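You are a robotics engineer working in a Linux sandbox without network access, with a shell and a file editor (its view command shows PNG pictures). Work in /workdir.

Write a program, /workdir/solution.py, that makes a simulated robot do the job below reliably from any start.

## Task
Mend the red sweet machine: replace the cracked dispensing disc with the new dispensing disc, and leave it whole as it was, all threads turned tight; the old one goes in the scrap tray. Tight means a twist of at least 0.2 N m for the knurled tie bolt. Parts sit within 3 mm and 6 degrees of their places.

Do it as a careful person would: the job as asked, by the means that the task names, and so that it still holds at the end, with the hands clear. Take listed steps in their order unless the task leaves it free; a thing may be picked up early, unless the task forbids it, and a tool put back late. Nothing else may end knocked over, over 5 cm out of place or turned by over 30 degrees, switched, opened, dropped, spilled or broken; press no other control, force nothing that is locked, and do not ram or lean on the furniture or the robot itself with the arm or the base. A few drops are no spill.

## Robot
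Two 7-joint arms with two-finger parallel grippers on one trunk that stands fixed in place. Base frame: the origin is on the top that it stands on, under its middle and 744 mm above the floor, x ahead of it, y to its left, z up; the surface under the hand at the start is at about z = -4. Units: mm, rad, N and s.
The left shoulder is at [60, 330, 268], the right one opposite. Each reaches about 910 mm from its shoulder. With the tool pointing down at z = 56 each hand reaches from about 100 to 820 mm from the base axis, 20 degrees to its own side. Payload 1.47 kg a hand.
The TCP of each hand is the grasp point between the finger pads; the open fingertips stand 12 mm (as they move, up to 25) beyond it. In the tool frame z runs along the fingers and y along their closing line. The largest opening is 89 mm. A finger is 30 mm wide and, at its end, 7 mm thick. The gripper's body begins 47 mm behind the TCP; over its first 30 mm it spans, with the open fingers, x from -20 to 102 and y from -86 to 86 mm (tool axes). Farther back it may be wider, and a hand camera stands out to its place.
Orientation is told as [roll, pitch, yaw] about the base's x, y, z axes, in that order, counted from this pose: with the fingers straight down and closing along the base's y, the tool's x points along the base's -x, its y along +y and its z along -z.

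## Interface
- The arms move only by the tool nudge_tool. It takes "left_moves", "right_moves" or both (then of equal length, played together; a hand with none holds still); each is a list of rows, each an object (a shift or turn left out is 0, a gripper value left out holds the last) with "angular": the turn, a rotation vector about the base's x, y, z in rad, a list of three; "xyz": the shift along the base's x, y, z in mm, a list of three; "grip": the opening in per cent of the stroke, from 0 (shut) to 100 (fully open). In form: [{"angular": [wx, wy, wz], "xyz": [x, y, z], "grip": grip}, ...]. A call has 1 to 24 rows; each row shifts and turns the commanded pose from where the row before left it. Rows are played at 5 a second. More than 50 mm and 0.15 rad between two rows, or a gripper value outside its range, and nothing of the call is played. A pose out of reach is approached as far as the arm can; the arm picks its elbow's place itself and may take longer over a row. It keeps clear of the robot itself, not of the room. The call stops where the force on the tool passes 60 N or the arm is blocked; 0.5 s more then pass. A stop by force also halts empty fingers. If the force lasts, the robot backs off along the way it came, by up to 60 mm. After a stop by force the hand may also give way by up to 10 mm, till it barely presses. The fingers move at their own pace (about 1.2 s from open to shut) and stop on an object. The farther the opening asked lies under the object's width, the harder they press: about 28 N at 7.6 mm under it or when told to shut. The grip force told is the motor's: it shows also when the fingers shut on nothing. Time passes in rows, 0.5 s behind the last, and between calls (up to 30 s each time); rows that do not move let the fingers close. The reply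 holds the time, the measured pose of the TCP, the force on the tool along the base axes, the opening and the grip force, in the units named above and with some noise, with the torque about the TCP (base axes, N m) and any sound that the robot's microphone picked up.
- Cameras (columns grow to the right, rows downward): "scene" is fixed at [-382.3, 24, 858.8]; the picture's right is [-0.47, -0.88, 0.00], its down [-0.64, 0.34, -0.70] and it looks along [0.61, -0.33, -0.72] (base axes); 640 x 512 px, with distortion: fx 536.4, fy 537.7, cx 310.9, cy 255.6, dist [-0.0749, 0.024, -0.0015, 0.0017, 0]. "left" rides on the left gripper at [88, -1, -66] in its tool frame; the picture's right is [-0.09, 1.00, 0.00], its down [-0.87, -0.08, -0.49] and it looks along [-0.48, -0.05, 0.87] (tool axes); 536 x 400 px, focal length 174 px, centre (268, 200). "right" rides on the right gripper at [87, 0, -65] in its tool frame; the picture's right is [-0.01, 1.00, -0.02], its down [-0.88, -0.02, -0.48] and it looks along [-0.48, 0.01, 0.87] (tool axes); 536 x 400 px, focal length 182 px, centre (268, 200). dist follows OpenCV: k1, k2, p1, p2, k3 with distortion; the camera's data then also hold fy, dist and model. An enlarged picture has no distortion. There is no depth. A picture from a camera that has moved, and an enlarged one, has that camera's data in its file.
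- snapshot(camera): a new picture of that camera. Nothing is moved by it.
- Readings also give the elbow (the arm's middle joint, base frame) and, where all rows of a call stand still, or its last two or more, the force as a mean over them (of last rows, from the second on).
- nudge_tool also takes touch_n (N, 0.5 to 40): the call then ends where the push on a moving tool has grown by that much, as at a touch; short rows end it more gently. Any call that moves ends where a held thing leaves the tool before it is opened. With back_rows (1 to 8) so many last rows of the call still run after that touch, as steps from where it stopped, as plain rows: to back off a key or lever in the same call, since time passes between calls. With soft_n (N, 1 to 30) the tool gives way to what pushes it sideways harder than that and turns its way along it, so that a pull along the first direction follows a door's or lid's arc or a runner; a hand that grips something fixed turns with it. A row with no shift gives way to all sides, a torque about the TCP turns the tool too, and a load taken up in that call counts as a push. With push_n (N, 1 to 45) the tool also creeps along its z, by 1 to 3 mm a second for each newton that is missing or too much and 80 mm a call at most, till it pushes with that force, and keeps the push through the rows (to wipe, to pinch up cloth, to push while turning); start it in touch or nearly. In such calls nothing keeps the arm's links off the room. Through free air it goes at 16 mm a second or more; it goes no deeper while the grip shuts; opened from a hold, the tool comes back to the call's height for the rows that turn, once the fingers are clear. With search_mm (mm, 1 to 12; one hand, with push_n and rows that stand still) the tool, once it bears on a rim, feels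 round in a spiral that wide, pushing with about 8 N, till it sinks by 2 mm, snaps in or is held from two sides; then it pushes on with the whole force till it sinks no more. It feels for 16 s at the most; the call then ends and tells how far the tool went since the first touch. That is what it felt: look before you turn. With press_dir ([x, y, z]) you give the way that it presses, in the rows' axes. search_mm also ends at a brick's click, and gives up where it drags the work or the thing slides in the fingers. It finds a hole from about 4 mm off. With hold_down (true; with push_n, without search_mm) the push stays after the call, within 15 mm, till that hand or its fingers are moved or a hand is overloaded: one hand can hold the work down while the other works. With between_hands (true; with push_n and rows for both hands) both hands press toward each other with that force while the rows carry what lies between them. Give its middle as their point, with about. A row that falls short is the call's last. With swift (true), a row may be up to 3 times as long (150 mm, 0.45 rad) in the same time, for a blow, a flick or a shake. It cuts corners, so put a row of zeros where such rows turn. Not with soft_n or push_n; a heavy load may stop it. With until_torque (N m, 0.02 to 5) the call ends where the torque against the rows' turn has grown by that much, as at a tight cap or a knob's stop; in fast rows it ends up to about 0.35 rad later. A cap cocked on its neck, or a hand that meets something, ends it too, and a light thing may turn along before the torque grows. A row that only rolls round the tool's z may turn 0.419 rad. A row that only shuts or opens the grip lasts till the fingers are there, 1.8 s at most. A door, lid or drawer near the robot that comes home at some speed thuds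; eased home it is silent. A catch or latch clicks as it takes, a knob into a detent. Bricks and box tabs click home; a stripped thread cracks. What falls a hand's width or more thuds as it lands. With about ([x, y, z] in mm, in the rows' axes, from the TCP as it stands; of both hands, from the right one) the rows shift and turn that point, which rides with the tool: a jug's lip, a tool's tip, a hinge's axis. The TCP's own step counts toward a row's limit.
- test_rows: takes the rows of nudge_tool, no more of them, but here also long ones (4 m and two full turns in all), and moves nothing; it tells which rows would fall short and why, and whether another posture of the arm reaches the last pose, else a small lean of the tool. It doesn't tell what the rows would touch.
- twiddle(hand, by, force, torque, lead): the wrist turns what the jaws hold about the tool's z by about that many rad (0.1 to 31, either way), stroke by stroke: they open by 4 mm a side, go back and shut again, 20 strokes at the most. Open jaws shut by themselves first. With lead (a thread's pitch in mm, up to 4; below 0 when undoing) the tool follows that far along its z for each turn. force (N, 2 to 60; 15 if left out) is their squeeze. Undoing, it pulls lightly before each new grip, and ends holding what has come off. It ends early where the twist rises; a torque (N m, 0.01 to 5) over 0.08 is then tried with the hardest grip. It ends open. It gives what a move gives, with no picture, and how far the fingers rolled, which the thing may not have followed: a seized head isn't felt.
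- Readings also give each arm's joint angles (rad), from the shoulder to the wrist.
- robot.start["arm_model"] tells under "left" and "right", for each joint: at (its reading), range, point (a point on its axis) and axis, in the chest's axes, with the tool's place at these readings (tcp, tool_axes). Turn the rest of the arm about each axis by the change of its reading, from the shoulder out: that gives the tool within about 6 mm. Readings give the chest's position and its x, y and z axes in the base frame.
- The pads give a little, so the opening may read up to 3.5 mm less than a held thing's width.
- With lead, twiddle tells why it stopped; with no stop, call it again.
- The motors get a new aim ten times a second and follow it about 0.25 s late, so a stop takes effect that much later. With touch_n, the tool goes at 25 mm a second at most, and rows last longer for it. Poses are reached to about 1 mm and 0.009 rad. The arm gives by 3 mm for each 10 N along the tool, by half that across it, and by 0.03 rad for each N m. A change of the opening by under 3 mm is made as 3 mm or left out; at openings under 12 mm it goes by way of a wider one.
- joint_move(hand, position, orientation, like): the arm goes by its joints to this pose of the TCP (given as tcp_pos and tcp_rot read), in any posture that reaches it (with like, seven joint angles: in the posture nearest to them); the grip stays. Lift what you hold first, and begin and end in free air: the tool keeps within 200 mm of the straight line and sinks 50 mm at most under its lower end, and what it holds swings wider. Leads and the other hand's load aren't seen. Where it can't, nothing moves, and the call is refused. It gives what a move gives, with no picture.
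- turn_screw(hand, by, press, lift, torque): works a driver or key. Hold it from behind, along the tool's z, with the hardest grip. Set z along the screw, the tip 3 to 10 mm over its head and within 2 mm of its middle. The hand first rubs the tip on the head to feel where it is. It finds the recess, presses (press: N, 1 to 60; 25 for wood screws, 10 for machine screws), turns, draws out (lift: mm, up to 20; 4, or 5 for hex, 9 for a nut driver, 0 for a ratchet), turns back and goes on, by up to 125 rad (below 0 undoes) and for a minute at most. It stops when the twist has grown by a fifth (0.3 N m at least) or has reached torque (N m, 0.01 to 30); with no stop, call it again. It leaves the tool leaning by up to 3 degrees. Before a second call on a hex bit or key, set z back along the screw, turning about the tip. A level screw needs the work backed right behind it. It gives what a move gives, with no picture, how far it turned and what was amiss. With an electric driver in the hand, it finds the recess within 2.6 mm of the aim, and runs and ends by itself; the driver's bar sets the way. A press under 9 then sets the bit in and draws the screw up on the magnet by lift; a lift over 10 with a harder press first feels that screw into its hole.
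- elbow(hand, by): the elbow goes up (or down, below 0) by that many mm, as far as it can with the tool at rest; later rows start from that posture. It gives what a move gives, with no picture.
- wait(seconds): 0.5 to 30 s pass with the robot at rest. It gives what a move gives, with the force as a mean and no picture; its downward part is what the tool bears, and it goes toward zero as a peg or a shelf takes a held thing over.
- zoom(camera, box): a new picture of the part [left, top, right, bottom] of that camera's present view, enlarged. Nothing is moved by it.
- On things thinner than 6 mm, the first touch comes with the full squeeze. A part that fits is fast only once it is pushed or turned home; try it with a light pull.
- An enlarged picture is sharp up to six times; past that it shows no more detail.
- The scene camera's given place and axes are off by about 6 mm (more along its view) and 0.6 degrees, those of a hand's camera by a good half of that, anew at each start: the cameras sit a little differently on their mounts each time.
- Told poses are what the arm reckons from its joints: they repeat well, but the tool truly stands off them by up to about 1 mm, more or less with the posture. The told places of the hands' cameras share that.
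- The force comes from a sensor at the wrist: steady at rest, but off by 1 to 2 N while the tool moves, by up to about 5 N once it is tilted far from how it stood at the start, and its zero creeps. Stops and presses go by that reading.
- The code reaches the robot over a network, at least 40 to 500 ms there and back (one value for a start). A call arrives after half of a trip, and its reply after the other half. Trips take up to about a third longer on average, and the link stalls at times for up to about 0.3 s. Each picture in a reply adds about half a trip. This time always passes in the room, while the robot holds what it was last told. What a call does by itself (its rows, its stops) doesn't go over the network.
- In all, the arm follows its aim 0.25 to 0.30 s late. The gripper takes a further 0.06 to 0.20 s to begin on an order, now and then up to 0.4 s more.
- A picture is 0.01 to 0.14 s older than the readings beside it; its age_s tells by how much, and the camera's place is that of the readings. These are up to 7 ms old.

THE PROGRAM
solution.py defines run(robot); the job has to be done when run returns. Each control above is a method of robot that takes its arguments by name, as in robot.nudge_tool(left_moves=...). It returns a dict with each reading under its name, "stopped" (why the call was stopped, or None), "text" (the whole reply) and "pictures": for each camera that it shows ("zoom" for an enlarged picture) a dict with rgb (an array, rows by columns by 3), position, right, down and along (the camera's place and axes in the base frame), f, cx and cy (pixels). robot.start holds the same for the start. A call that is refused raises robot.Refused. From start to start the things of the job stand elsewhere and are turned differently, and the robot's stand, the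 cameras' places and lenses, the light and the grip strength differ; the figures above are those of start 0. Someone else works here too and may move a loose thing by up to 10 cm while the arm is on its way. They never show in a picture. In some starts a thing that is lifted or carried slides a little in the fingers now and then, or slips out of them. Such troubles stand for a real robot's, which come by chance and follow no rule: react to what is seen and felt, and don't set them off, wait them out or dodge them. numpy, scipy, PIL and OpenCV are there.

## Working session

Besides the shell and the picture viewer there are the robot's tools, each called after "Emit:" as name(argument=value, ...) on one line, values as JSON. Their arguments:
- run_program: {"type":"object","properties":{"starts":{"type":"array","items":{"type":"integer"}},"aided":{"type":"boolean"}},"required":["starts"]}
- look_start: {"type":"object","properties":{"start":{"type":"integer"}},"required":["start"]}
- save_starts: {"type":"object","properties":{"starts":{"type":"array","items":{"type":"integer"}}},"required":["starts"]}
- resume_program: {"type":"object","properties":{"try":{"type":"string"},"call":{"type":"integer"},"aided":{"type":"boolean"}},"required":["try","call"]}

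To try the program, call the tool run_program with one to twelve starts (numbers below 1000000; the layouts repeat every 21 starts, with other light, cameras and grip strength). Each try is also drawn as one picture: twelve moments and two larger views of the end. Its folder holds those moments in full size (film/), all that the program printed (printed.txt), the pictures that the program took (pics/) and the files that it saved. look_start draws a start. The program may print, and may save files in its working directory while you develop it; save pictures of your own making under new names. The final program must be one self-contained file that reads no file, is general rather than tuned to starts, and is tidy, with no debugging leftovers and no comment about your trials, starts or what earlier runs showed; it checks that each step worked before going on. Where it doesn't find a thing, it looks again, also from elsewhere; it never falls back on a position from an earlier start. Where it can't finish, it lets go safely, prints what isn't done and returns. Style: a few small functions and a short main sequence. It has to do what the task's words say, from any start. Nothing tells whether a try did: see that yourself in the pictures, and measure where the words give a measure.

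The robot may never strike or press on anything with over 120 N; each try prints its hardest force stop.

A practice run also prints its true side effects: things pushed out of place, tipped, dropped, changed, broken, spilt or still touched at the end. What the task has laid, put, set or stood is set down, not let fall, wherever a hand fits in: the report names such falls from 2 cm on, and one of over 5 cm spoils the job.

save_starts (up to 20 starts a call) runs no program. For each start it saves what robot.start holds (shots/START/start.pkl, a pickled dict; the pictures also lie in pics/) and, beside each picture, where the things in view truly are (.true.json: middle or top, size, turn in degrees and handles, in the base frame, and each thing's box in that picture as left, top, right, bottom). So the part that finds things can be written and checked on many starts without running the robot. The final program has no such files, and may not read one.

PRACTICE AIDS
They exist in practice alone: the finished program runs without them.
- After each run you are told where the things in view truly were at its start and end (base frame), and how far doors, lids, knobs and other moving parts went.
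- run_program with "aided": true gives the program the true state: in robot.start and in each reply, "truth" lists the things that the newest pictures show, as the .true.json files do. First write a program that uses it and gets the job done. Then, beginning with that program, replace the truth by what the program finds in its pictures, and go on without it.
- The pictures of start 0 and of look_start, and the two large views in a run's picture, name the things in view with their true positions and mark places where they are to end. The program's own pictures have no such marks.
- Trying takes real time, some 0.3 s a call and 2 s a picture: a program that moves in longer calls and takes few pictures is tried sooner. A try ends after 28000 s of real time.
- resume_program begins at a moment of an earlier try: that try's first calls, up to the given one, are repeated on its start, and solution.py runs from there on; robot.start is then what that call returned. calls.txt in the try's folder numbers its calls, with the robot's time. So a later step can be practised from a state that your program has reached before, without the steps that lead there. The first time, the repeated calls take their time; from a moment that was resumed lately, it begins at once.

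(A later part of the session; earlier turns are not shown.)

```bash
cd /workdir; ls; wc -l src/*.py dev/*.py; cat src/a_head.py src/b_shapes.py
```

```text
dev
mont.py
pics
runs
shots
solution.py
src
start0
   61 src/a_head.py
  152 src/b_shapes.py
  115 src/c_vision.py
  153 src/d_arm.py
  126 src/e_plan.py
  160 src/f_find.py
  271 src/g_work.py
   35 src/h_main.py
   61 dev/base.py
   11 dev/ed.py
   42 dev/fit0.py
   16 dev/kin0.py
   24 dev/lib.py
   61 dev/mock.py
   12 dev/model10.py
   41 dev/util.py
 1341 total
"""Mend the red sweet machine: take it apart, swap the dispensing disc, build it up again.

Lengths are in mm and angles in rad. A pose is a 4 x 4 matrix in the base frame.
"""
from dataclasses import dataclass
from itertools import product

import cv2
import numpy as np
from numpy.linalg import inv, norm
from scipy.optimize import least_squares
from scipy.sparse.csgraph import dijkstra
from scipy.spatial.transform import Rotation

PI = np.pi
UP = np.array([0., 0., 1.])
DOWN = np.diag([-1., 1., -1., 1.])
SIDES = ("left", "right")
TABLE = np.array([650, 420])  # half its length and depth
rng = np.random.default_rng(0)


class Trouble(Exception):
    """A step did not work."""


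def frame(place=(0, 0, 0), turn=(0, 0, 0)):
    pose = np.eye(4)
    pose[:3, :3], pose[:3, 3] = Rotation.from_rotvec(turn).as_matrix(), place
    return pose


def spin(angle):
    return frame(turn=angle * UP)


def lean(angle):
    return frame(turn=(0, angle, 0))


def around(count):
    return np.linspace(0, 2 * PI, count, endpoint=False)


def raised(pose, height):
    return frame(height * UP) @ pose


def moved(points, pose):
    return points @ pose[:3, :3].T.astype(points.dtype) + pose[:3, 3].astype(points.dtype)


def yaw_of(pose):
    return np.arctan2(-pose[0, 1], pose[1, 1])


def apart(a, b):
    """Level distance between two poses."""
    return norm(a[..., :2, 3] - b[..., :2, 3], axis=-1)


# ---------------------------------------------------------------- what the things look like
# An outline is a list of edge points: place, direction of the edge, side from which it shows.

def ring(radius, z, facing=0, at=(0, 0)):
    """A level circle that shows from above (facing 0), from outside (1) or from inside (-1)."""
    angles = around(int(10 + radius * .8))
    out = np.stack([np.cos(angles), np.sin(angles), 0 * angles], 1)
    return np.stack([radius * out + (*at, z), np.cross(UP, out), facing * out + (not facing) * UP], 1)


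def lines(corners, gap, facing=UP):
    """Straight edges from corner to corner."""
    edges = []
    for a, b in zip(np.array(corners[:-1], float), corners[1:]):
        count = max(2, round(norm(b - a) / gap))
        edges += [(a + (b - a) * (k + .5) / count, (b - a) / norm(b - a), facing) for k in range(count)]
    return np.array(edges)


def oblong(x, y, z, gap):
    return lines([(x, y, z), (-x, y, z), (-x, -y, z), (x, -y, z), (x, y, z)], gap)


def placed(outline, pose):
    edges = outline @ pose[:3, :3].T
    edges[:, 0] += pose[:3, 3]
    return edges


def holes(radius, z, out, angles):
    return np.vstack([placed(ring(radius, z, at=(0, -out)), spin(angle)) for angle in angles])


def block(middle, half, radius=0, turn=(0, 0, 0)):
    """A solid to keep clear of: a box whose upright edges are rounded outward by `radius`."""
    return frame(middle, turn), np.float32(half), radius


def drum(radius, foot, top):
    return block((0, 0, (foot + top) / 2), (0, 0, (top - foot) / 2), radius)


def pinches(out, top, floor, angles, tilts):
    """Poses of the fingertips on a rim or stud `out` from a part's axis, reaching down to `floor`."""
    return np.array([spin(angle) @ frame((0, -out, top)) @ spin(flip) @ lean(tilt) @ DOWN
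                     @ frame(UP * (top - floor - 14 * abs(np.sin(tilt))) / np.cos(tilt))
                     for angle, flip, tilt in product(angles, (0, PI) if out else (0,), tilts)])


@dataclass(eq=False)
class Thing:
    """Something in the room. Its measures are those of middling size, and `size` scales them."""
    name: str
    outline: np.ndarray
    blocks: list
    repeat: float = 0  # the turn after which it looks the same again; 0 for a round thing
    pose: np.ndarray = None
    size: float = 1
    least: float = .2  # the agreement from which it counts as seen

    def edges(self, pose=None):
        return placed(self.outline * self.size, self.pose if pose is None else pose)

    def distance(self, points):
        """How far points are from it; below 0 inside."""
        gaps = []
        for middle, half, radius in self.blocks:
            x, y, z = np.moveaxis(abs(moved(moved(points, inv(self.pose)) / self.size, inv(middle))) - half, -1, 0)
            side = np.hypot(np.maximum(x, 0), np.maximum(y, 0)) + np.minimum(np.maximum(x, y), 0) - radius
            gaps.append(np.hypot(np.maximum(side, 0), np.maximum(z, 0)) + np.minimum(np.maximum(side, z), 0))
        return np.min(gaps, 0) * self.size


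@dataclass(eq=False)
class Part(Thing):
    """A part of the machine."""
    seat: float = 0  # its height over the table when it is fitted
    rise: float = 0  # how far it has to rise to come free
    width: float = 0  # between the fingers
    pinches: np.ndarray = None
    rest: tuple = (0, 0)  # its height and lean when it lies on the table
    yaw: float = 0  # how it was turned in the machine
    lost: bool = False
    held: np.ndarray = None  # its pose in the tool frame while it is carried

    @property
    def opening(self):
        return max(24, self.width * self.size + 13)

    @property
    def grasps(self):
        """The tool's poses in the part's frame."""
        poses = self.pinches.copy()
        poses[:, :3, 3] *= self.size
        return poses @ frame(-fingertip(self.width) * UP)

    def lying(self, place, yaw):
        return frame(place + self.rest[0] * self.size * UP) @ spin(yaw) @ lean(self.rest[1])

    def balls(self, pose):
        """Small balls over its surface."""
        points = [moved(placed(ring(radius, z)[::5], middle)[:, 0] * self.size, pose)
                  for middle, half, radius in self.blocks for z in np.linspace(-1, 1, 2 + int(half[2] / 20)) * half[2]]
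        return np.pad(np.vstack(points), ((0, 0), (0, 1)), constant_values=3)


def machine_parts():
    """The bolt, lid, globe, collar, brush plate and the two discs."""
    tilts = (0, -.3, .3, -.55, .55, .75)
    sides = [lines([(0, y * sign, low), (0, y * sign, high)], 4, (-1, 0, 0))
             for y, low, high in ((3, -123, -2), (14.5, 1, 15)) for sign in (1, -1)]
    knob = frame(8 * UP) @ lean(-.87) @ DOWN @ frame(6.5 * UP)
    disc = dict(outline=np.vstack([ring(40.5, 11.7), ring(12.8, 28.4), ring(8.1, 28.4), holes(10.1, 11.7, 27, around(3))]),
                blocks=[drum(41, 0, 12), drum(13, 12, 29)], repeat=2 * PI / 3, seat=83.2, rise=31, width=24.5,
                pinches=pinches(0, 31, 15, around(12), tilts))
    return (
        Part("tie bolt", np.vstack([ring(14.3, 16, 1), ring(14.3, 0, 1), ring(3, -123, 1), *sides]),
             [drum(15, 0, 16), drum(3, -123, 0)], 2 * PI, seat=222.3, rise=118, width=29.2, pinches=knob[None],
             rest=(14.5, 1.476)),
        Part("lid", np.vstack([ring(56.75, 10.8), ring(13.7, 38.5), ring(5.2, 38.5)]), [drum(57, 0, 22), drum(14, 22, 39)],
             seat=183.8, rise=8, width=26, pinches=pinches(0, 41, 27.5, around(12), tilts[:3])),
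        Part("globe", np.vstack([ring(radius, z) for radius in (49.1, 52.2) for z in (0, 83)]), [drum(62, 0, 83)],
             least=.08, seat=107.8, rise=15, width=3.5, pinches=pinches(50.6, 84, 73.5, around(12), tilts[:3])),
        Part("collar", np.vstack([ring(58.85, 33.3), ring(56.25, 33.3), ring(43, 24.3), ring(58.85, 0, 1)]),
             [drum(59, 0, 34)], seat=83.3, rise=40, width=17,
             pinches=pinches(49.5, 33, 19, (-2.3, -1.9, -1.5, 1.5, 1.9, 2.3), tilts[:3])),
        Part("brush plate", np.vstack([ring(45.8, 4), ring(14, 4), holes(10.5, 4, 28.85, (-1.92, 1.92)),
                                       placed(oblong(12.4, 8.8, 25.6, 4), frame((0, -29.9, 0)))]), [drum(46, 0, 26)],
             2 * PI, seat=96.8, rise=15, width=17, pinches=pinches(29.9, 26, 16, [0], tilts[:3])),
        Part("cracked disc", **disc), Part("new disc", **disc))


def furnishings():
    """The table, wall, leaflet, scrap tray, bolt stand, machine body and the robot's own fixed parts."""
    board = [(-215, -99, 0), (215, -99, 0), (215, 54, 272), (-215, 54, 272), (-215, -99, 0)]
    rulings = [lines([(-200, y, z), (200, y, z)], 50, (0, -.87, .5)) for y, z in ((-52, 87), (-4, 165))]
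    flank = lines([(33, -33, 62), (33, -33, 0), (33, 33, 0), (33, 33, 62)], 20, (1, 0, 0))
    neighbours = [lines([(x, -380, 0), (x, 380, 0)], 50) for x in (-710, 710)]
    return (
        Thing("table", np.vstack([oblong(*TABLE, 0, 35), *neighbours]), [block((0, 0, -500), (3e3, 3e3, 500))], PI, least=.15),
        Thing("wall", None, [block((0, 895, 0), (3e3, 500, 3e3))] + [block((x, 0, 0), (500, 420, 300)) for x in (-1300, 1300)]),
        Thing("leaflet", np.vstack([lines(board, 30), *rulings]),
              [block((0, -18, 134), (228, 18, 170), turn=(-.51, 0, 0)), block((0, 45, 70), (228, 70, 80))], 2 * PI),
        Thing("scrap tray", oblong(75, 65, 30, 12), [block((0, 0, 16), (70, 60, 16), 10)], PI, least=.26),
        Thing("bolt stand", np.vstack([oblong(33, 33, 62, 8)] + [placed(flank, spin(angle)) for angle in around(4)]),
              [drum(55, 0, 75)], PI / 2),
        Thing("machine", np.vstack([ring(56.75, 194.6), ring(14.3, 238.3)]), [drum(98, 0, 70), drum(78, 0, 84), drum(51, 84, 106)]),
        Thing("robot", None, [drum(54, 0, 100), block((-15, 0, 115), (45, 18, 42), 18),
                              block((-135, 0, 610), (0, 0, 520), 26, (0, -.264, 0))]
              + [block((60, y, 0), (80, 70, 8)) for y in (-330, 330)], pose=np.eye(4)))
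```

```bash
cd /workdir; cat src/c_vision.py src/d_arm.py
```

```text
# ---------------------------------------------------------------- seeing

class View:
    """A hand camera's picture, with its edges sorted by direction."""
    BINS = 16

    def __init__(self, picture):
        self.rgb, self.f, self.centre = picture["rgb"], picture["f"], (picture["cx"], picture["cy"])
        axes = np.transpose([picture[key] for key in ("right", "down", "along")])
        self.pose = frame(picture["position"], Rotation.from_matrix(axes).as_rotvec())
        self.tone = cv2.GaussianBlur(np.sqrt(self.rgb + np.float32(4)), (0, 0), .9)
        dx, dy = (cv2.Sobel(self.tone, -1, *order) for order in ((1, 0), (0, 1)))
        slope = np.sqrt((dx * dx + dy * dy).sum(2))
        self.grain = max(.25, np.median(slope[slope > .01]))
        crest = cv2.Canny(*(np.int16(d * 100 / self.grain) for d in (dx, dy)), 100, 200, L2gradient=True) > 0
        self.strength = crest * slope / (slope + 2 * self.grain)
        self.heading = np.arctan2(2 * (dx * dy).sum(2), (dx * dx - dy * dy).sum(2)) / 2 + PI / 2
        self.clear = np.pad(np.ones(np.subtract(slope.shape, 4), bool), 2)

    def hide(self, centres, radii):
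        """Mask what these balls cover."""
        rows, columns = np.indices(self.clear.shape)
        rays = np.dstack([columns - self.centre[0], rows - self.centre[1], np.full(rows.shape, self.f)])
        centres = moved(centres, inv(self.pose))
        reach = rays / norm(rays, axis=2, keepdims=True) @ centres.T
        self.clear &= (reach < np.sqrt((centres ** 2).sum(1) - radii ** 2)).all(2)
        self.strength *= self.clear

    def project(self, points):
        local = moved(points, inv(self.pose))
        return local[..., :2] * (self.f / np.maximum(local[..., 2:], 1e-3)) + np.float32(self.centre)

    def trace(self, edges):
        """Pixels and picture directions of edge points, and which of them can be seen."""
        points, ways, facing = np.moveaxis(edges, -2, 0)
        pixels = self.project(points)
        ways = self.project(points + ways) - pixels
        pixels = np.clip(pixels, 0, np.float32(self.clear.shape[::-1]) - 1)
        seen = self.clear[pixels[..., 1].astype(int), pixels[..., 0].astype(int)]
        return pixels, ways, seen & (np.einsum("...i,...i", np.float32(self.pose[:3, 3]) - points, facing) > 0)

    def evidence(self, slack):
        """For each direction and pixel: is there such an edge within `slack` pixels, more than by chance?"""
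        size = 2 * round(slack) + 1
        maps = []
        for k in range(self.BINS):
            edges = self.strength * (np.cos(2 * (self.heading - k * PI / self.BINS)) > .88)
            near = cv2.GaussianBlur(cv2.dilate(edges, np.ones((size, size))), (0, 0), .4 + slack / 2)
            maps.append(near - .8 * cv2.blur(near, (5 * size + 10,) * 2))
        return np.array(maps)


def agreement(views, outline, guesses, slack):
    """How well the outline lies on the pictures' edges, for each guess (x, y, z, yaw, size)."""
    maps = [v.evidence(slack * v.f / np.median(norm(guesses[:, :3] - v.pose[:3, 3], axis=1))) for v in views]
    scores = []
    for some in np.array_split(np.float32(guesses), 1 + len(guesses) * len(outline) // 50000):
        turns = np.float32(Rotation.from_rotvec(-some[:, 3:4] * UP).as_matrix()) * some[:, 4, None, None]
        edges = (np.float32(outline).reshape(-1, 3) @ turns).reshape(len(some), -1, 3, 3)
        edges[:, :, 0] += some[:, None, :3]
        total = count = 0
        for view, evidence in zip(views, maps):
            pixels, ways, seen = view.trace(edges)
            bins = np.rint(np.arctan2(ways[..., 1], ways[..., 0]) * (View.BINS / PI)).astype(int) % View.BINS
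            pixels = np.rint(pixels).astype(int)
            total += (evidence[bins, pixels[..., 1], pixels[..., 0]] * seen).mean(1)
            count += seen.mean(1)
        scores.append(total / np.maximum(count, .3 * len(views) + .3))
    return np.concatenate(scores)


def search(views, outline, low, high, slack, fine, allowed=None):
    """The best guess (x, y, z, yaw, size) between two bounds, and its agreement."""
    unit = 1 / np.array([1, 1, 1, norm(outline[:, 0, :2], axis=1).max(), norm(outline[:, 0], axis=1).max()])
    count = 2 * np.prod(np.maximum(1, np.subtract(high, low) / (2 * slack * unit)))
    guesses = rng.uniform(low, high, (int(np.clip(count, 1000, 300000)), 5))
    if allowed:
        guesses = guesses[allowed(guesses)]
    guesses = guesses[np.argsort(-agreement(views, outline[::max(1, len(outline) // 30)], guesses, slack))]
    for keep, slack in zip((150, 80, 40, 20, 10, 5), np.geomspace(slack, fine, 6)):
        steps = rng.normal(size=(keep, 1800 // keep, 5)) * unit * slack * .7
        steps[:, 0] = 0
        guesses = np.clip(guesses[:keep, None] + steps, low, high)
        scores = agreement(views, outline, guesses.reshape(-1, 5), slack).reshape(keep, -1)
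        guesses = guesses[np.arange(keep), scores.argmax(1)][np.argsort(-scores.max(1))]
    return guesses[0], scores.max()


def nearest_edges(view, edges, slack):
    """Look across each edge point for the picture's edge: its pixel, its normal and a weight."""
    pixels, ways, seen = view.trace(edges)
    ways /= norm(ways, axis=1, keepdims=True) + 1e-9
    across = ways[:, ::-1] * (1, -1)
    steps = np.arange(-slack - 1, slack + 1.01, .25)
    spots = np.float32([pixels[:, None] + k * ways[:, None] + steps[:, None] * across[:, None] for k in range(-3, 4)])
    profile = np.mean([cv2.remap(view.tone, s, None, cv2.INTER_LINEAR, None, cv2.BORDER_REPLICATE) for s in spots], 0)
    slope, steps = norm(profile[:, 8:] - profile[:, :-8], axis=2) * 4 / view.grain, steps[4:-4]
    crests = np.pad(slope[:, 1:-1] * (slope[:, 1:-1] >= np.maximum(slope[:, 2:], slope[:, :-2])), ((0, 0), (1, 1)))
    best = (np.sqrt(crests) * np.exp(-(steps / slack) ** 2)).argmax(1)
    return pixels + steps[best, None] * across, across, seen * np.clip(crests[np.arange(len(best)), best] - .7, 0, 1)


def refine(model, spread, slacks):
    """Fit the small corrections x, of about the given spread, so that model(x) = [(view, edges)] meets the pictures."""
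    x = np.zeros(len(spread))
    for slack in slacks:
        hits = [nearest_edges(view, edges, slack) for view, edges in model(x * spread)]

        def misses(x):
            return np.concatenate([x] + [weight * ((view.project(edges[:, 0]) - pixels) * across).sum(1)
                                         for (view, edges), (pixels, across, weight) in zip(model(x * spread), hits)])
        x = least_squares(misses, x, loss="cauchy", f_scale=max(.5, slack / 5), max_nfev=15).x
    return x * spread


# ---------------------------------------------------------------- the arms

def fingertip(opening):
    """How far the fingertips stand beyond the TCP."""
    return np.sqrt(54.7 ** 2 - (opening / 2 - 9) ** 2) - 29.5


def hand_balls(opening):
    """Balls (x, y, z, radius) that fill the fingers, the gripper and its camera, in the tool frame."""
    y, tip = opening / 2, fingertip(opening)
    half = [(x, y + 5, tip - back, 9) for x in (-8, 8) for back in (8, 22, 38)]
    half += [(0, y + 18, tip - 58, 20), (0, y * .8 + 27, -62, 24), (0, 20, -80, 42), (0, 20, -115, 42)]
    pairs = [(x, y * sign, z, radius) for x, y, z, radius in half for sign in (1, -1)]
    return np.array(pairs + [(0, 0, -150, 46), (55, 0, -110, 25), (92, 0, -82, 34)])


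FINGERS, IN_SIGHT, HAND = 12, 18, 23  # how many of these are fingers, show in the hand's camera, and are there in all
FOLDED = np.array([[0, 0, 0, PI, 0, 0, 0]])
# Balls that fill the folded right arm: joints before the ball, its place from the shoulder, its radius.
ARM_BALLS = np.array([
    (0, 0, 0, -255, 66), (0, -75, 0, -235, 32), (0, 0, 0, -200, 52), (0, 0, 0, -150, 52), (0, 0, 0, -100, 52),
    (1, 0, 5, -50, 54), (1, 0, 0, 0, 58), (2, 0, 70, 0, 60), (2, 0, 70, 55, 52), (2, 0, 66, 112, 56),
    (2, 0, 0, 115, 54), (2, 0, 0, 160, 50), (3, 0, 0, 205, 50), (3, 25, 5, 255, 52), (3, 52, 12, 293, 56),
    (4, 52, -68, 293, 54), (4, 90, -70, 250, 46), (4, 127, -62, 203, 50), (4, 130, 0, 195, 48), (4, 130, 0, 145, 46),
    (5, 130, 0, 90, 46), (5, 130, -25, 45, 44), (5, 130, -45, 0, 42), (5, 130, -45, -50, 48),
    (6, 130, 18, -50, 48), (6, 206, 0, -30, 50), (6, 206, 0, -85, 46), (6, 206, 0, -130, 46)])


class Linkage:
    """The geometry of one arm."""

    def __init__(self, side, start):
        self.side, self.model = side, {key: np.array(value) for key, value in start["arm_model"][side].items()}
        self.chest = frame(start["chest position"])
        self.chest[:3, :3] = np.transpose(start["chest axes"])
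        self.flange = frame(self.model["tcp"], Rotation.from_matrix(self.model["tool_axes"].T).as_rotvec())
        self.shoulder = self.chest @ frame(self.model["point"][1])
        self.low, self.high = self.model["range"].T
        self.links = ARM_BALLS[:, 0].astype(int)
        mirror = (1, 1 if side == "right" else -1, 1)
        balls = np.c_[ARM_BALLS[:, 1:4] * mirror + self.shoulder[:3, 3], np.ones(len(ARM_BALLS))]
        self.riders = inv(self.frames(FOLDED)[0, self.links]) @ balls[..., None]

    def frames(self, postures):
        """The motion of the base and of each link, and last the tool's pose."""
        chain = [np.tile(self.chest, (len(postures), 1, 1))]
        for point, axis, angles in zip(self.model["point"], self.model["axis"], (postures - self.model["at"]).T):
            joint = np.tile(np.eye(4), (len(postures), 1, 1))
            joint[:, :3, :3] = Rotation.from_rotvec(angles[:, None] * axis).as_matrix()
            joint[:, :3, 3] = point - joint[:, :3, :3] @ point
            chain.append(chain[-1] @ joint)
        return np.stack(chain + [chain[-1] @ self.flange], 1)

    def steer(self, postures, poses, rounds):
        """The postures nearest to the given ones that bring the tool to the poses, and whether they do."""
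        points = np.c_[self.model["point"], np.ones(7)][..., None]
        for _ in range(rounds):
            chain = self.frames(postures)
            tools, axes = chain[:, 8], (chain[:, :7, :3, :3] @ self.model["axis"][..., None])[..., 0]
            levers = tools[:, None, :3, 3] - (chain[:, :7, :3] @ points)[..., 0]
            turns = Rotation.from_matrix(poses[..., :3, :3] @ tools[:, :3, :3].swapaxes(1, 2)).as_rotvec()
            error = np.c_[(poses[..., :3, 3] - tools[:, :3, 3]) / 300, turns]
            effect = np.concatenate([np.cross(axes, levers) / 300, axes], 2)
            step = effect @ np.linalg.solve(effect.swapaxes(1, 2) @ effect + 1e-4 * np.eye(6), error[..., None])
            postures = postures + step[..., 0] / np.maximum(1, norm(step, axis=1))
        return postures, norm(error, axis=1) < .01

    def balls(self, postures, hand):
        """Places and radii of the balls that fill the arm and the hand."""
        chain = self.frames(postures)
        arm = (chain[:, self.links, :3] @ self.riders)[..., 0]
        held = hand[:, :3] @ chain[:, 8, :3, :3].swapaxes(1, 2) + chain[:, 8, None, :3, 3]
        return np.float32(np.hstack([arm, held])), np.float32(np.r_[ARM_BALLS[:, 4], hand[:, 3]])


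class Arm(Linkage):
    """One arm's controls and readings."""

    def __init__(self, side, robot):
        super().__init__(side, robot.start)
        self.robot, self.reply, self.load, self.camera_fix = robot, robot.start, None, None
        self.lens = View(robot.start["pictures"][side])
        self.lens.pose = inv(self.tool) @ self.lens.pose

    def read(self, name):
        return np.array(self.reply[f"{self.side}_{name}"])

    @property
    def tool(self):
        return frame(self.read("tcp_pos"), Rotation.from_euler("xyz", self.read("tcp_rot")).as_rotvec()) @ DOWN

    @property
    def posture(self):
        return self.read("joint angles")

    @property
    def hand(self):
        balls = hand_balls(float(self.read("grip_width")))
        return balls if self.load is None else np.vstack([balls, self.load.balls(self.load.held)])

    def call(self, control, **arguments):
        """Run a control. True if it ended at a touch or a twist that was asked for."""
        try:
            self.reply = getattr(self.robot, control)(**arguments)
        except self.robot.Refused as refusal:
            raise Trouble(f"a move was refused: {refusal}")
        stop = self.reply["stopped"] or ""
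        if self.load and ("left the tool" in stop or self.read("grip_width") < self.load.width * .4):
            raise Trouble(f"the {self.load.name} slipped out of the fingers")
        if stop and "asked" not in stop:
            raise Trouble(stop)
        return bool(stop)

    def nudge(self, shift, turn=(0, 0, 0), pace=40, swing=.14, opening=None, **stops):
        """Shift and turn the tool in even rows of at most `pace` and `swing`."""
        count = int(max(norm(shift) / pace, norm(turn) / swing)) + 1
        row = {"xyz": np.divide(shift, count).tolist(), "angular": np.divide(turn, count).tolist()}
        if opening:
            row["grip"] = opening / .89
        return any(self.call("nudge_tool", **{f"{self.side}_moves": [row] * min(24, left)}, **stops)
                   for left in range(count, 0, -24))

    def glide(self, pose, **options):
        turn = Rotation.from_matrix(pose[:3, :3] @ self.tool[:3, :3].T).as_rotvec()
        return self.nudge(pose[:3, 3] - self.tool[:3, 3], turn, **options)

    def grip(self, opening):
        self.load = None
        self.call("nudge_tool", **{f"{self.side}_moves": [{"grip": opening / .89}]})

    def jump(self, posture):
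        pose = self.frames(posture[None])[0, 8] @ DOWN
        self.call("joint_move", hand=self.side, position=pose[:3, 3].tolist(), like=posture.tolist(),
                  orientation=Rotation.from_matrix(pose[:3, :3]).as_euler("xyz").tolist())

    def look(self, edges=None):
        """A picture from this hand, enlarged around the given edges, with the hand's own shape masked."""
        if edges is None:
            view = View(self.robot.snapshot(camera=self.side)["pictures"][self.side])
        else:
            whole = np.array(self.lens.rgb.shape[1::-1])
            pixels = self.lens.project(placed(edges, inv(self.tool))[:, 0])
            half = whole * np.clip(np.max((np.ptp(pixels, axis=0) + 30) / whole), 1 / 6, 1) / 2
            middle = np.clip((pixels.min(0) + pixels.max(0)) / 2, half, whole - half)
            box = np.r_[middle - half, middle + half].astype(int).tolist()
            view = View(self.robot.zoom(camera=self.side, box=box)["pictures"]["zoom"])
        if self.camera_fix is not None:
            view.pose = view.pose @ self.camera_fix
        fingers = hand_balls(float(self.read("grip_width")))[:IN_SIGHT]
        view.hide(moved(fingers[:, :3], self.tool), fingers[:, 3])
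        return view
```

```bash
cd /workdir; cat src/e_plan.py src/f_find.py
```

```text
# ---------------------------------------------------------------- getting about

class Room:
    """The things that are known, and ways for the working arm between them."""

    def __init__(self, robot):
        self.arm, self.idle = (Arm(side, robot) for side in SIDES)
        self.parts, fixed = machine_parts(), furnishings()
        self.bolt, self.lid, self.globe, self.collar, self.plate, self.old, self.new = self.parts
        self.table, self.wall, self.leaflet, self.tray, self.stand, self.machine, _ = fixed
        self.things, self.views = [*fixed, *self.parts], []

    def home(self, part):
        return raised(self.machine.pose, part.seat * part.size) @ spin(part.yaw)

    def fitted(self, part):
        return apart(part.pose, self.machine.pose) < 30

    def pile(self, pose):
        """The table and what stands on it at this place."""
        loose = self.machine, self.tray, *self.parts
        return [self.table] + [thing for thing in loose if thing.pose is not None and apart(thing.pose, pose) < 50]

    def edge_gap(self, places):
        """How far places are inside the table's edges."""
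        return (TABLE - abs(moved(places, inv(self.table.pose))[:, :2])).min(1)

    def distance(self, points, but=()):
        return np.min([thing.distance(points) for thing in self.things
                       if thing.pose is not None and thing is not self.arm.load and thing not in but], 0)

    def clearance(self, postures, hand, touched=()):
        """The working arm's least gap in each posture. Fingers and load may meet the things in `touched`."""
        centres, radii = self.arm.balls(postures, hand)
        links = np.r_[self.arm.links, np.full(len(hand), 8)]
        tips = (links == 8) & ~np.isin(np.arange(len(links)) - len(ARM_BALLS), range(FINGERS, HAND))
        rest = (links > 1) & ~tips
        others, other_radii = self.idle.balls(self.idle.posture[None], self.idle.hand)
        own = separations(centres, radii, centres[:, :len(ARM_BALLS)], radii[:len(ARM_BALLS)])
        gaps = [self.distance(centres[:, rest]) - radii[rest], self.distance(centres[:, tips], touched) - radii[tips],
                separations(centres, radii, others, other_radii).min(2) - 20,
                own[:, links[:, None] - self.arm.links > 2],
                (np.minimum(postures - self.arm.low, self.arm.high - postures) - .12) * 200]
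        return np.hstack(gaps).min(1)

    def entries(self, paths, hand, touched=(), tries=6):
        """For each path of tool poses, the best posture from which the arm can follow it, and its cost (inf if none)."""
        arm, every = self.arm, np.repeat(paths, tries, 0)
        bearing = np.arctan2(*(every[:, 0, 1::-1, 3] - arm.shoulder[1::-1, 3]).T)
        seeds = rng.normal((0, 0, 0, 2, 0, 1.3, 0), (.7, .5, .7, .4, .7, .5, 1.5), (len(every), 7))
        seeds[:, 0] += bearing * arm.model["axis"][0, 2]
        seeds[::tries] = arm.posture
        first, reached = arm.steer(seeds, every[:, 0], 14)
        first = (first + PI) % (2 * PI) - PI
        postures, gaps = first.copy(), np.where(reached, 30., -1)
        for poses in every.swapaxes(0, 1):
            live = gaps > 0
            if live.any():
                postures[live], reached = arm.steer(postures[live], poses[live], 3)
                gaps[live] = np.minimum(gaps[live], self.clearance(postures[live], hand, touched)) * reached
        costs = norm(first - arm.posture, axis=1) * .3 + abs(first[:, [2, 4]]).sum(1) * .3 + (30 - gaps) / 8
        costs = np.where(gaps > 0, costs, np.inf).reshape(-1, tries)
        return first.reshape(-1, tries, 7)[np.arange(len(paths)), costs.argmin(1)], costs.min(1)

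    def route(self, goal):
        """Postures that lead the working arm clear of everything to the goal."""
        arm, hand = self.arm, self.arm.hand
        ends = np.array([arm.posture, goal])
        needed = min(15, self.clearance(ends, hand).min() - 2)
        for count, spread in ((0, 0), (120, .3), (300, .5), (500, .8)):
            nodes = np.vstack([ends, np.linspace(*ends, count) + rng.normal(0, spread, (count, 7))])
            nodes = nodes[self.clearance(nodes, hand) > needed]
            lengths = norm((nodes[:, None] - nodes) * (1, 1.5, 1, 1, .7, .7, .3), axis=2) + .5
            sound = set()
            for _ in range(400):
                before, way = dijkstra(lengths, indices=1, return_predecessors=True)[1], [0]
                while before[way[-1]] >= 0:
                    way.append(before[way[-1]])
                for a, b in set(zip(way, way[1:])) - sound:
                    if self.passable(nodes[a], nodes[b], hand, needed):
                        sound.add((a, b))
                    else:
                        lengths[a, b] = lengths[b, a] = np.inf
                if sound >= set(zip(way, way[1:])):
                    break
            if len(way) > 1 and sound >= set(zip(way, way[1:])):
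                return nodes[way[1:]]
        raise Trouble("no clear way was found for the arm")

    def passable(self, start, end, hand, needed):
        """Is a joint move clear, and does the tool stay near the straight line as the robot demands?"""
        postures = np.linspace(start, end, 3 + int(norm(end - start) / .06))
        places = self.arm.frames(postures)[:, 8, :3, 3]
        return (norm(places - np.linspace(*places[[0, -1]], len(places)), axis=1).max() < 150
                and places[:, 2].min() > places[[0, -1], 2].min() - 35 and self.clearance(postures, hand).min() > needed)

    def travel(self, goal):
        for posture in self.route(goal):
            self.arm.jump(posture)

    def visit(self, paths, hand=None, touched=(), extra=0):
        """Go to the start of the handiest of these paths. Gives its number, or None if none can be followed."""
        postures, costs = self.entries(np.array(paths), self.arm.hand if hand is None else hand, touched, 12)
        if np.isfinite(costs).any():
            best = np.argmin(costs + extra)
            self.travel(postures[best])
            return best

    def stow(self):
        """Bring the working arm up and away from the work."""
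        poses = np.array([self.arm.shoulder @ spin(angle) @ frame((out, 0, up)) @ DOWN
                          for angle, out, up in product(around(18), (240, 330), (130, 230))])
        work = [self.machine.pose, self.tray.pose, self.idle.shoulder, self.new.pose]
        nearness = np.min([apart(poses, pose) for pose in work if pose is not None], 0)
        self.visit(poses[:, None], extra=-(np.minimum(nearness, 450) + np.minimum(apart(poses, work[0]), 550)) / 60)

    def change_arms(self):
        self.stow()
        self.arm, self.idle = self.idle, self.arm


def separations(centres, radii, others, other_radii):
    squares = (centres ** 2).sum(2)[..., None] + (others ** 2).sum(2)[:, None] - 2 * centres @ others.swapaxes(1, 2)
    return np.sqrt(abs(squares)) - radii[:, None] - other_radii


# ---------------------------------------------------------------- finding things

def look_around(room):
    """Pictures all round from both hands, by rolling the wrists where they stand."""
    for _ in SIDES:
        arm, start = room.arm, room.arm.posture
        rolls = (start[6] + around(4)[1:] + PI) % (2 * PI) - PI
        room.views.append(arm.look())
        for roll in sorted(np.clip(rolls, -2.8, 2.8), key=lambda roll: -roll * start[6]):
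            if room.passable(arm.posture, np.r_[start[:6], roll], arm.hand, -20):
                arm.jump(np.r_[start[:6], roll])
                room.views.append(arm.look())
        room.arm, room.idle = room.idle, room.arm


def vantages(place, distances, tilts, yaws=around(12)):
    """Tool poses that point at a place, each as a path of one step."""
    return np.array([[frame(place) @ spin(yaw) @ lean(tilt) @ DOWN @ frame(-distance * UP)]
                     for distance, tilt, yaw in product(distances, tilts, yaws)])


def find_table(room):
    def bears_robot(guesses):
        feet = (np.array([0, 60 + 330j, 60 - 330j]) - guesses[:, :2] @ [[1], [1j]]) * np.exp(-1j * guesses[:, 3:4])
        return ((abs(feet.real) < TABLE[0] - 25) & (abs(feet.imag) < TABLE[1] - 25)).all(1)

    for _ in range(3):
        look_around(room)
        best, score = search(room.views, room.table.outline, (-750, -750, -5, 0, 1), (750, 750, -5, PI, 1), 14, 5, bears_robot)
        if score > room.table.least:
            room.table.pose = frame(best[:3]) @ spin(best[3])
            return
        for arm in room.arm, room.idle:
            arm.nudge(30 * UP, (0, .2, 0))
    raise Trouble("the table's edges were not found")


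def find_on_table(room, thing, views, slack):
    """Search the free part of the table for a thing of unknown size."""
    def free(guesses):
        return (room.edge_gap(guesses[:, :3]) > 30) & (room.distance(guesses[:, :3] + 8 * UP, [room.table]) > 12)

    middle, reach = room.table.pose[:3, 3], (780, 780, 6)
    best, score = search(views, thing.outline, (*middle - reach, 0, .93), (*middle + reach, thing.repeat, 1.07), slack, 3, free)
    if score > thing.least * (1 if len(views) > 2 else 1.4):
        thing.pose, thing.size = frame(best[:3]) @ spin(best[3]), best[4]


def survey(room):
    """Find the table, the wall behind it and everything that stands on it."""
    find_table(room)
    sought = {room.machine: 8, room.leaflet: 16, room.new: 5, room.tray: 8, room.stand: 6}
    for thing, slack in sought.items():
        find_on_table(room, thing, room.views, slack)
    laid_out = [thing.pose for thing in (room.machine, room.new, room.stand) if thing.pose is not None]
    room.wall.pose = room.table.pose @ spin(PI * (sum((inv(room.table.pose) @ pose)[1, 3] for pose in laid_out) > 0))
    zones = [room.table.pose @ frame((x, y, 0)) for x, y in product((-400, 0, 400), (-200, 200))]
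    for zone in sorted(zones, key=lambda zone: -apart(zone, room.arm.tool) - apart(zone, room.idle.tool)):
        missing = [thing for thing in sought if thing.pose is None]
        if missing and apart(zone, room.idle.shoulder) < apart(zone, room.arm.shoulder):
            room.arm, room.idle = room.idle, room.arm
        if missing and room.visit(vantages(zone[:3, 3], (430, 520), (0, .3, .6))) is not None:
            room.views.append(room.arm.look())
            for thing in missing:
                find_on_table(room, thing, room.views[-1:], sought[thing])
    for thing in room.machine, room.new, room.tray:
        if thing.pose is None:
            raise Trouble(f"the {thing.name} was not found")
    stack_up(room)


def stack_up(room):
    """Take the parts' sizes and places, and the table's height, from the whole machine's."""
    for part in room.parts:
        part.size = room.machine.size
        if part is not room.new:
            part.pose = room.home(part)
    for thing in room.table, room.tray, room.new:
        thing.pose[2, 3] = room.machine.pose[2, 3]


def calibrate(room, thing, height, size_spread=1e-4):
    """See a thing from several sides, and fit its place together with how the camera really sits."""
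    arm, views = room.arm, []
    first = yaw_of(arm.tool)
    for turn, distance, tilt in ((0, 190, .1), (1.3, 110, .45), (2.6, 130, -.1), (3.8, 80, .4), (5, 130, 0)):
        poses = vantages(thing.pose[:3, 3] + height * UP, [distance], (tilt, tilt + .15), first + turn + np.linspace(-.5, .5, 5))
        if room.visit(poses) is not None:
            views.append(arm.look(thing.edges()))
    if len(views) < 3:
        raise Trouble(f"the {thing.name} cannot be seen from enough sides")
    guess = np.r_[thing.pose[:3, 3], yaw_of(thing.pose), thing.size]
    reach = np.array([15, 15, 12, .2, size_spread])
    guess, score = search(views, thing.outline, guess - reach, guess + reach, 5, 3)

    def model(x):
        edges = placed(thing.outline * (guess[4] + x[4]), frame(guess[:3] + x[:3]) @ spin(guess[3] + x[3]))
        return [(view, placed(edges, view.pose @ inv(view.pose @ frame(x[5:8], x[8:])))) for view in views]

    x = refine(model, np.array([9, 9, 9, .1, size_spread] + [3] * 3 + [.006] * 3), (16, 12, 8, 5, 3, 2))
    if score < thing.least:
        raise Trouble(f"the {thing.name} is not where it was")
    thing.pose, thing.size = frame(guess[:3] + x[:3]) @ spin((guess[3] + x[3]) * bool(thing.repeat)), guess[4] + x[4]
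    arm.camera_fix = frame(x[5:8], x[8:])


def measure(room, thing, reach=10, twist=.25):
    """Look closely at a thing where it is thought to be, and correct its pose. False if it isn't there."""
    view, edges = room.arm.look(thing.edges()), thing.edges(frame(-thing.pose[:3, 3]) @ thing.pose)
    guess, reach = np.r_[thing.pose[:3, 3], 0, 1], np.array([reach, reach, 5, twist * bool(thing.repeat), 0])
    best, score = search([view], edges, guess - reach, guess + reach, 2, .8)
    if score < thing.least:
        return False
    x = refine(lambda x: [(view, placed(edges, frame(best[:3] + x[:3]) @ spin(best[3] + x[3])))],
               np.array([2, 2, 2, .05 * bool(thing.repeat)]), (4, 3, 2))
    thing.pose = frame(best[:3] + x[:3]) @ spin(best[3] + x[3]) @ frame(-guess[:3]) @ thing.pose
    return True


def inspect(room, thing, **options):
    """Go over a thing and measure it."""
    top = thing.edges()[:, 0]
    middle = np.r_[top[:, :2].mean(0), top[:, 2].max()]
    return room.visit(vantages(middle, (110, 160), (.1, .4, .7))) is not None and measure(room, thing, **options)


def find_again(room, part):
    """Search the table for a part that has slipped or been moved, from one side after another."""
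    def free(guesses):
        return room.distance(guesses[:, :3] + 8 * UP, (room.table, room.tray, room.machine, part)) > 0

    last, lying = part.pose, part.edges(part.lying(0 * UP, 0))
    middle = np.r_[last[:2, 3], room.table.pose[2, 3]]
    for attempt, reach in enumerate((170, 170, 300, 500, 700)):
        part.pose = last
        if room.fitted(part) and attempt < 2 and inspect(room, part, reach=20, twist=part.repeat / 2):
            break
        room.visit(vantages(middle, (280, 360), (0, .25, .5), attempt * 2.5 + np.linspace(-1, 1, 5)))
        best, score = search([room.arm.look()], lying, (*middle - (reach, reach, 0), 0, 1),
                             (*middle + (reach, reach, 4), part.repeat, 1), 5, 2, free)
        part.pose = part.lying(best[:3], best[3] if part.repeat else yaw_of(last))
        if score > part.least * .7 and inspect(room, part):
            break
    else:
        raise Trouble(f"the {part.name} is lost")
    part.lost = False


def measure_held(arm):
    """See how the carried part really sits between the fingers."""
    part = arm.load
    view, edges = arm.look(part.edges(arm.tool @ part.held)), part.edges(part.held)

    def slid(x):
        return frame((x[0], 0, x[1] + 20)) @ lean(x[2]) @ frame(-20 * UP)

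    x = refine(lambda x: [(view, placed(edges, arm.tool @ slid(x)))], np.array([1, 1, .02]), (14, 10, 6, 4, 2))
    part.held = slid(x) @ part.held
```

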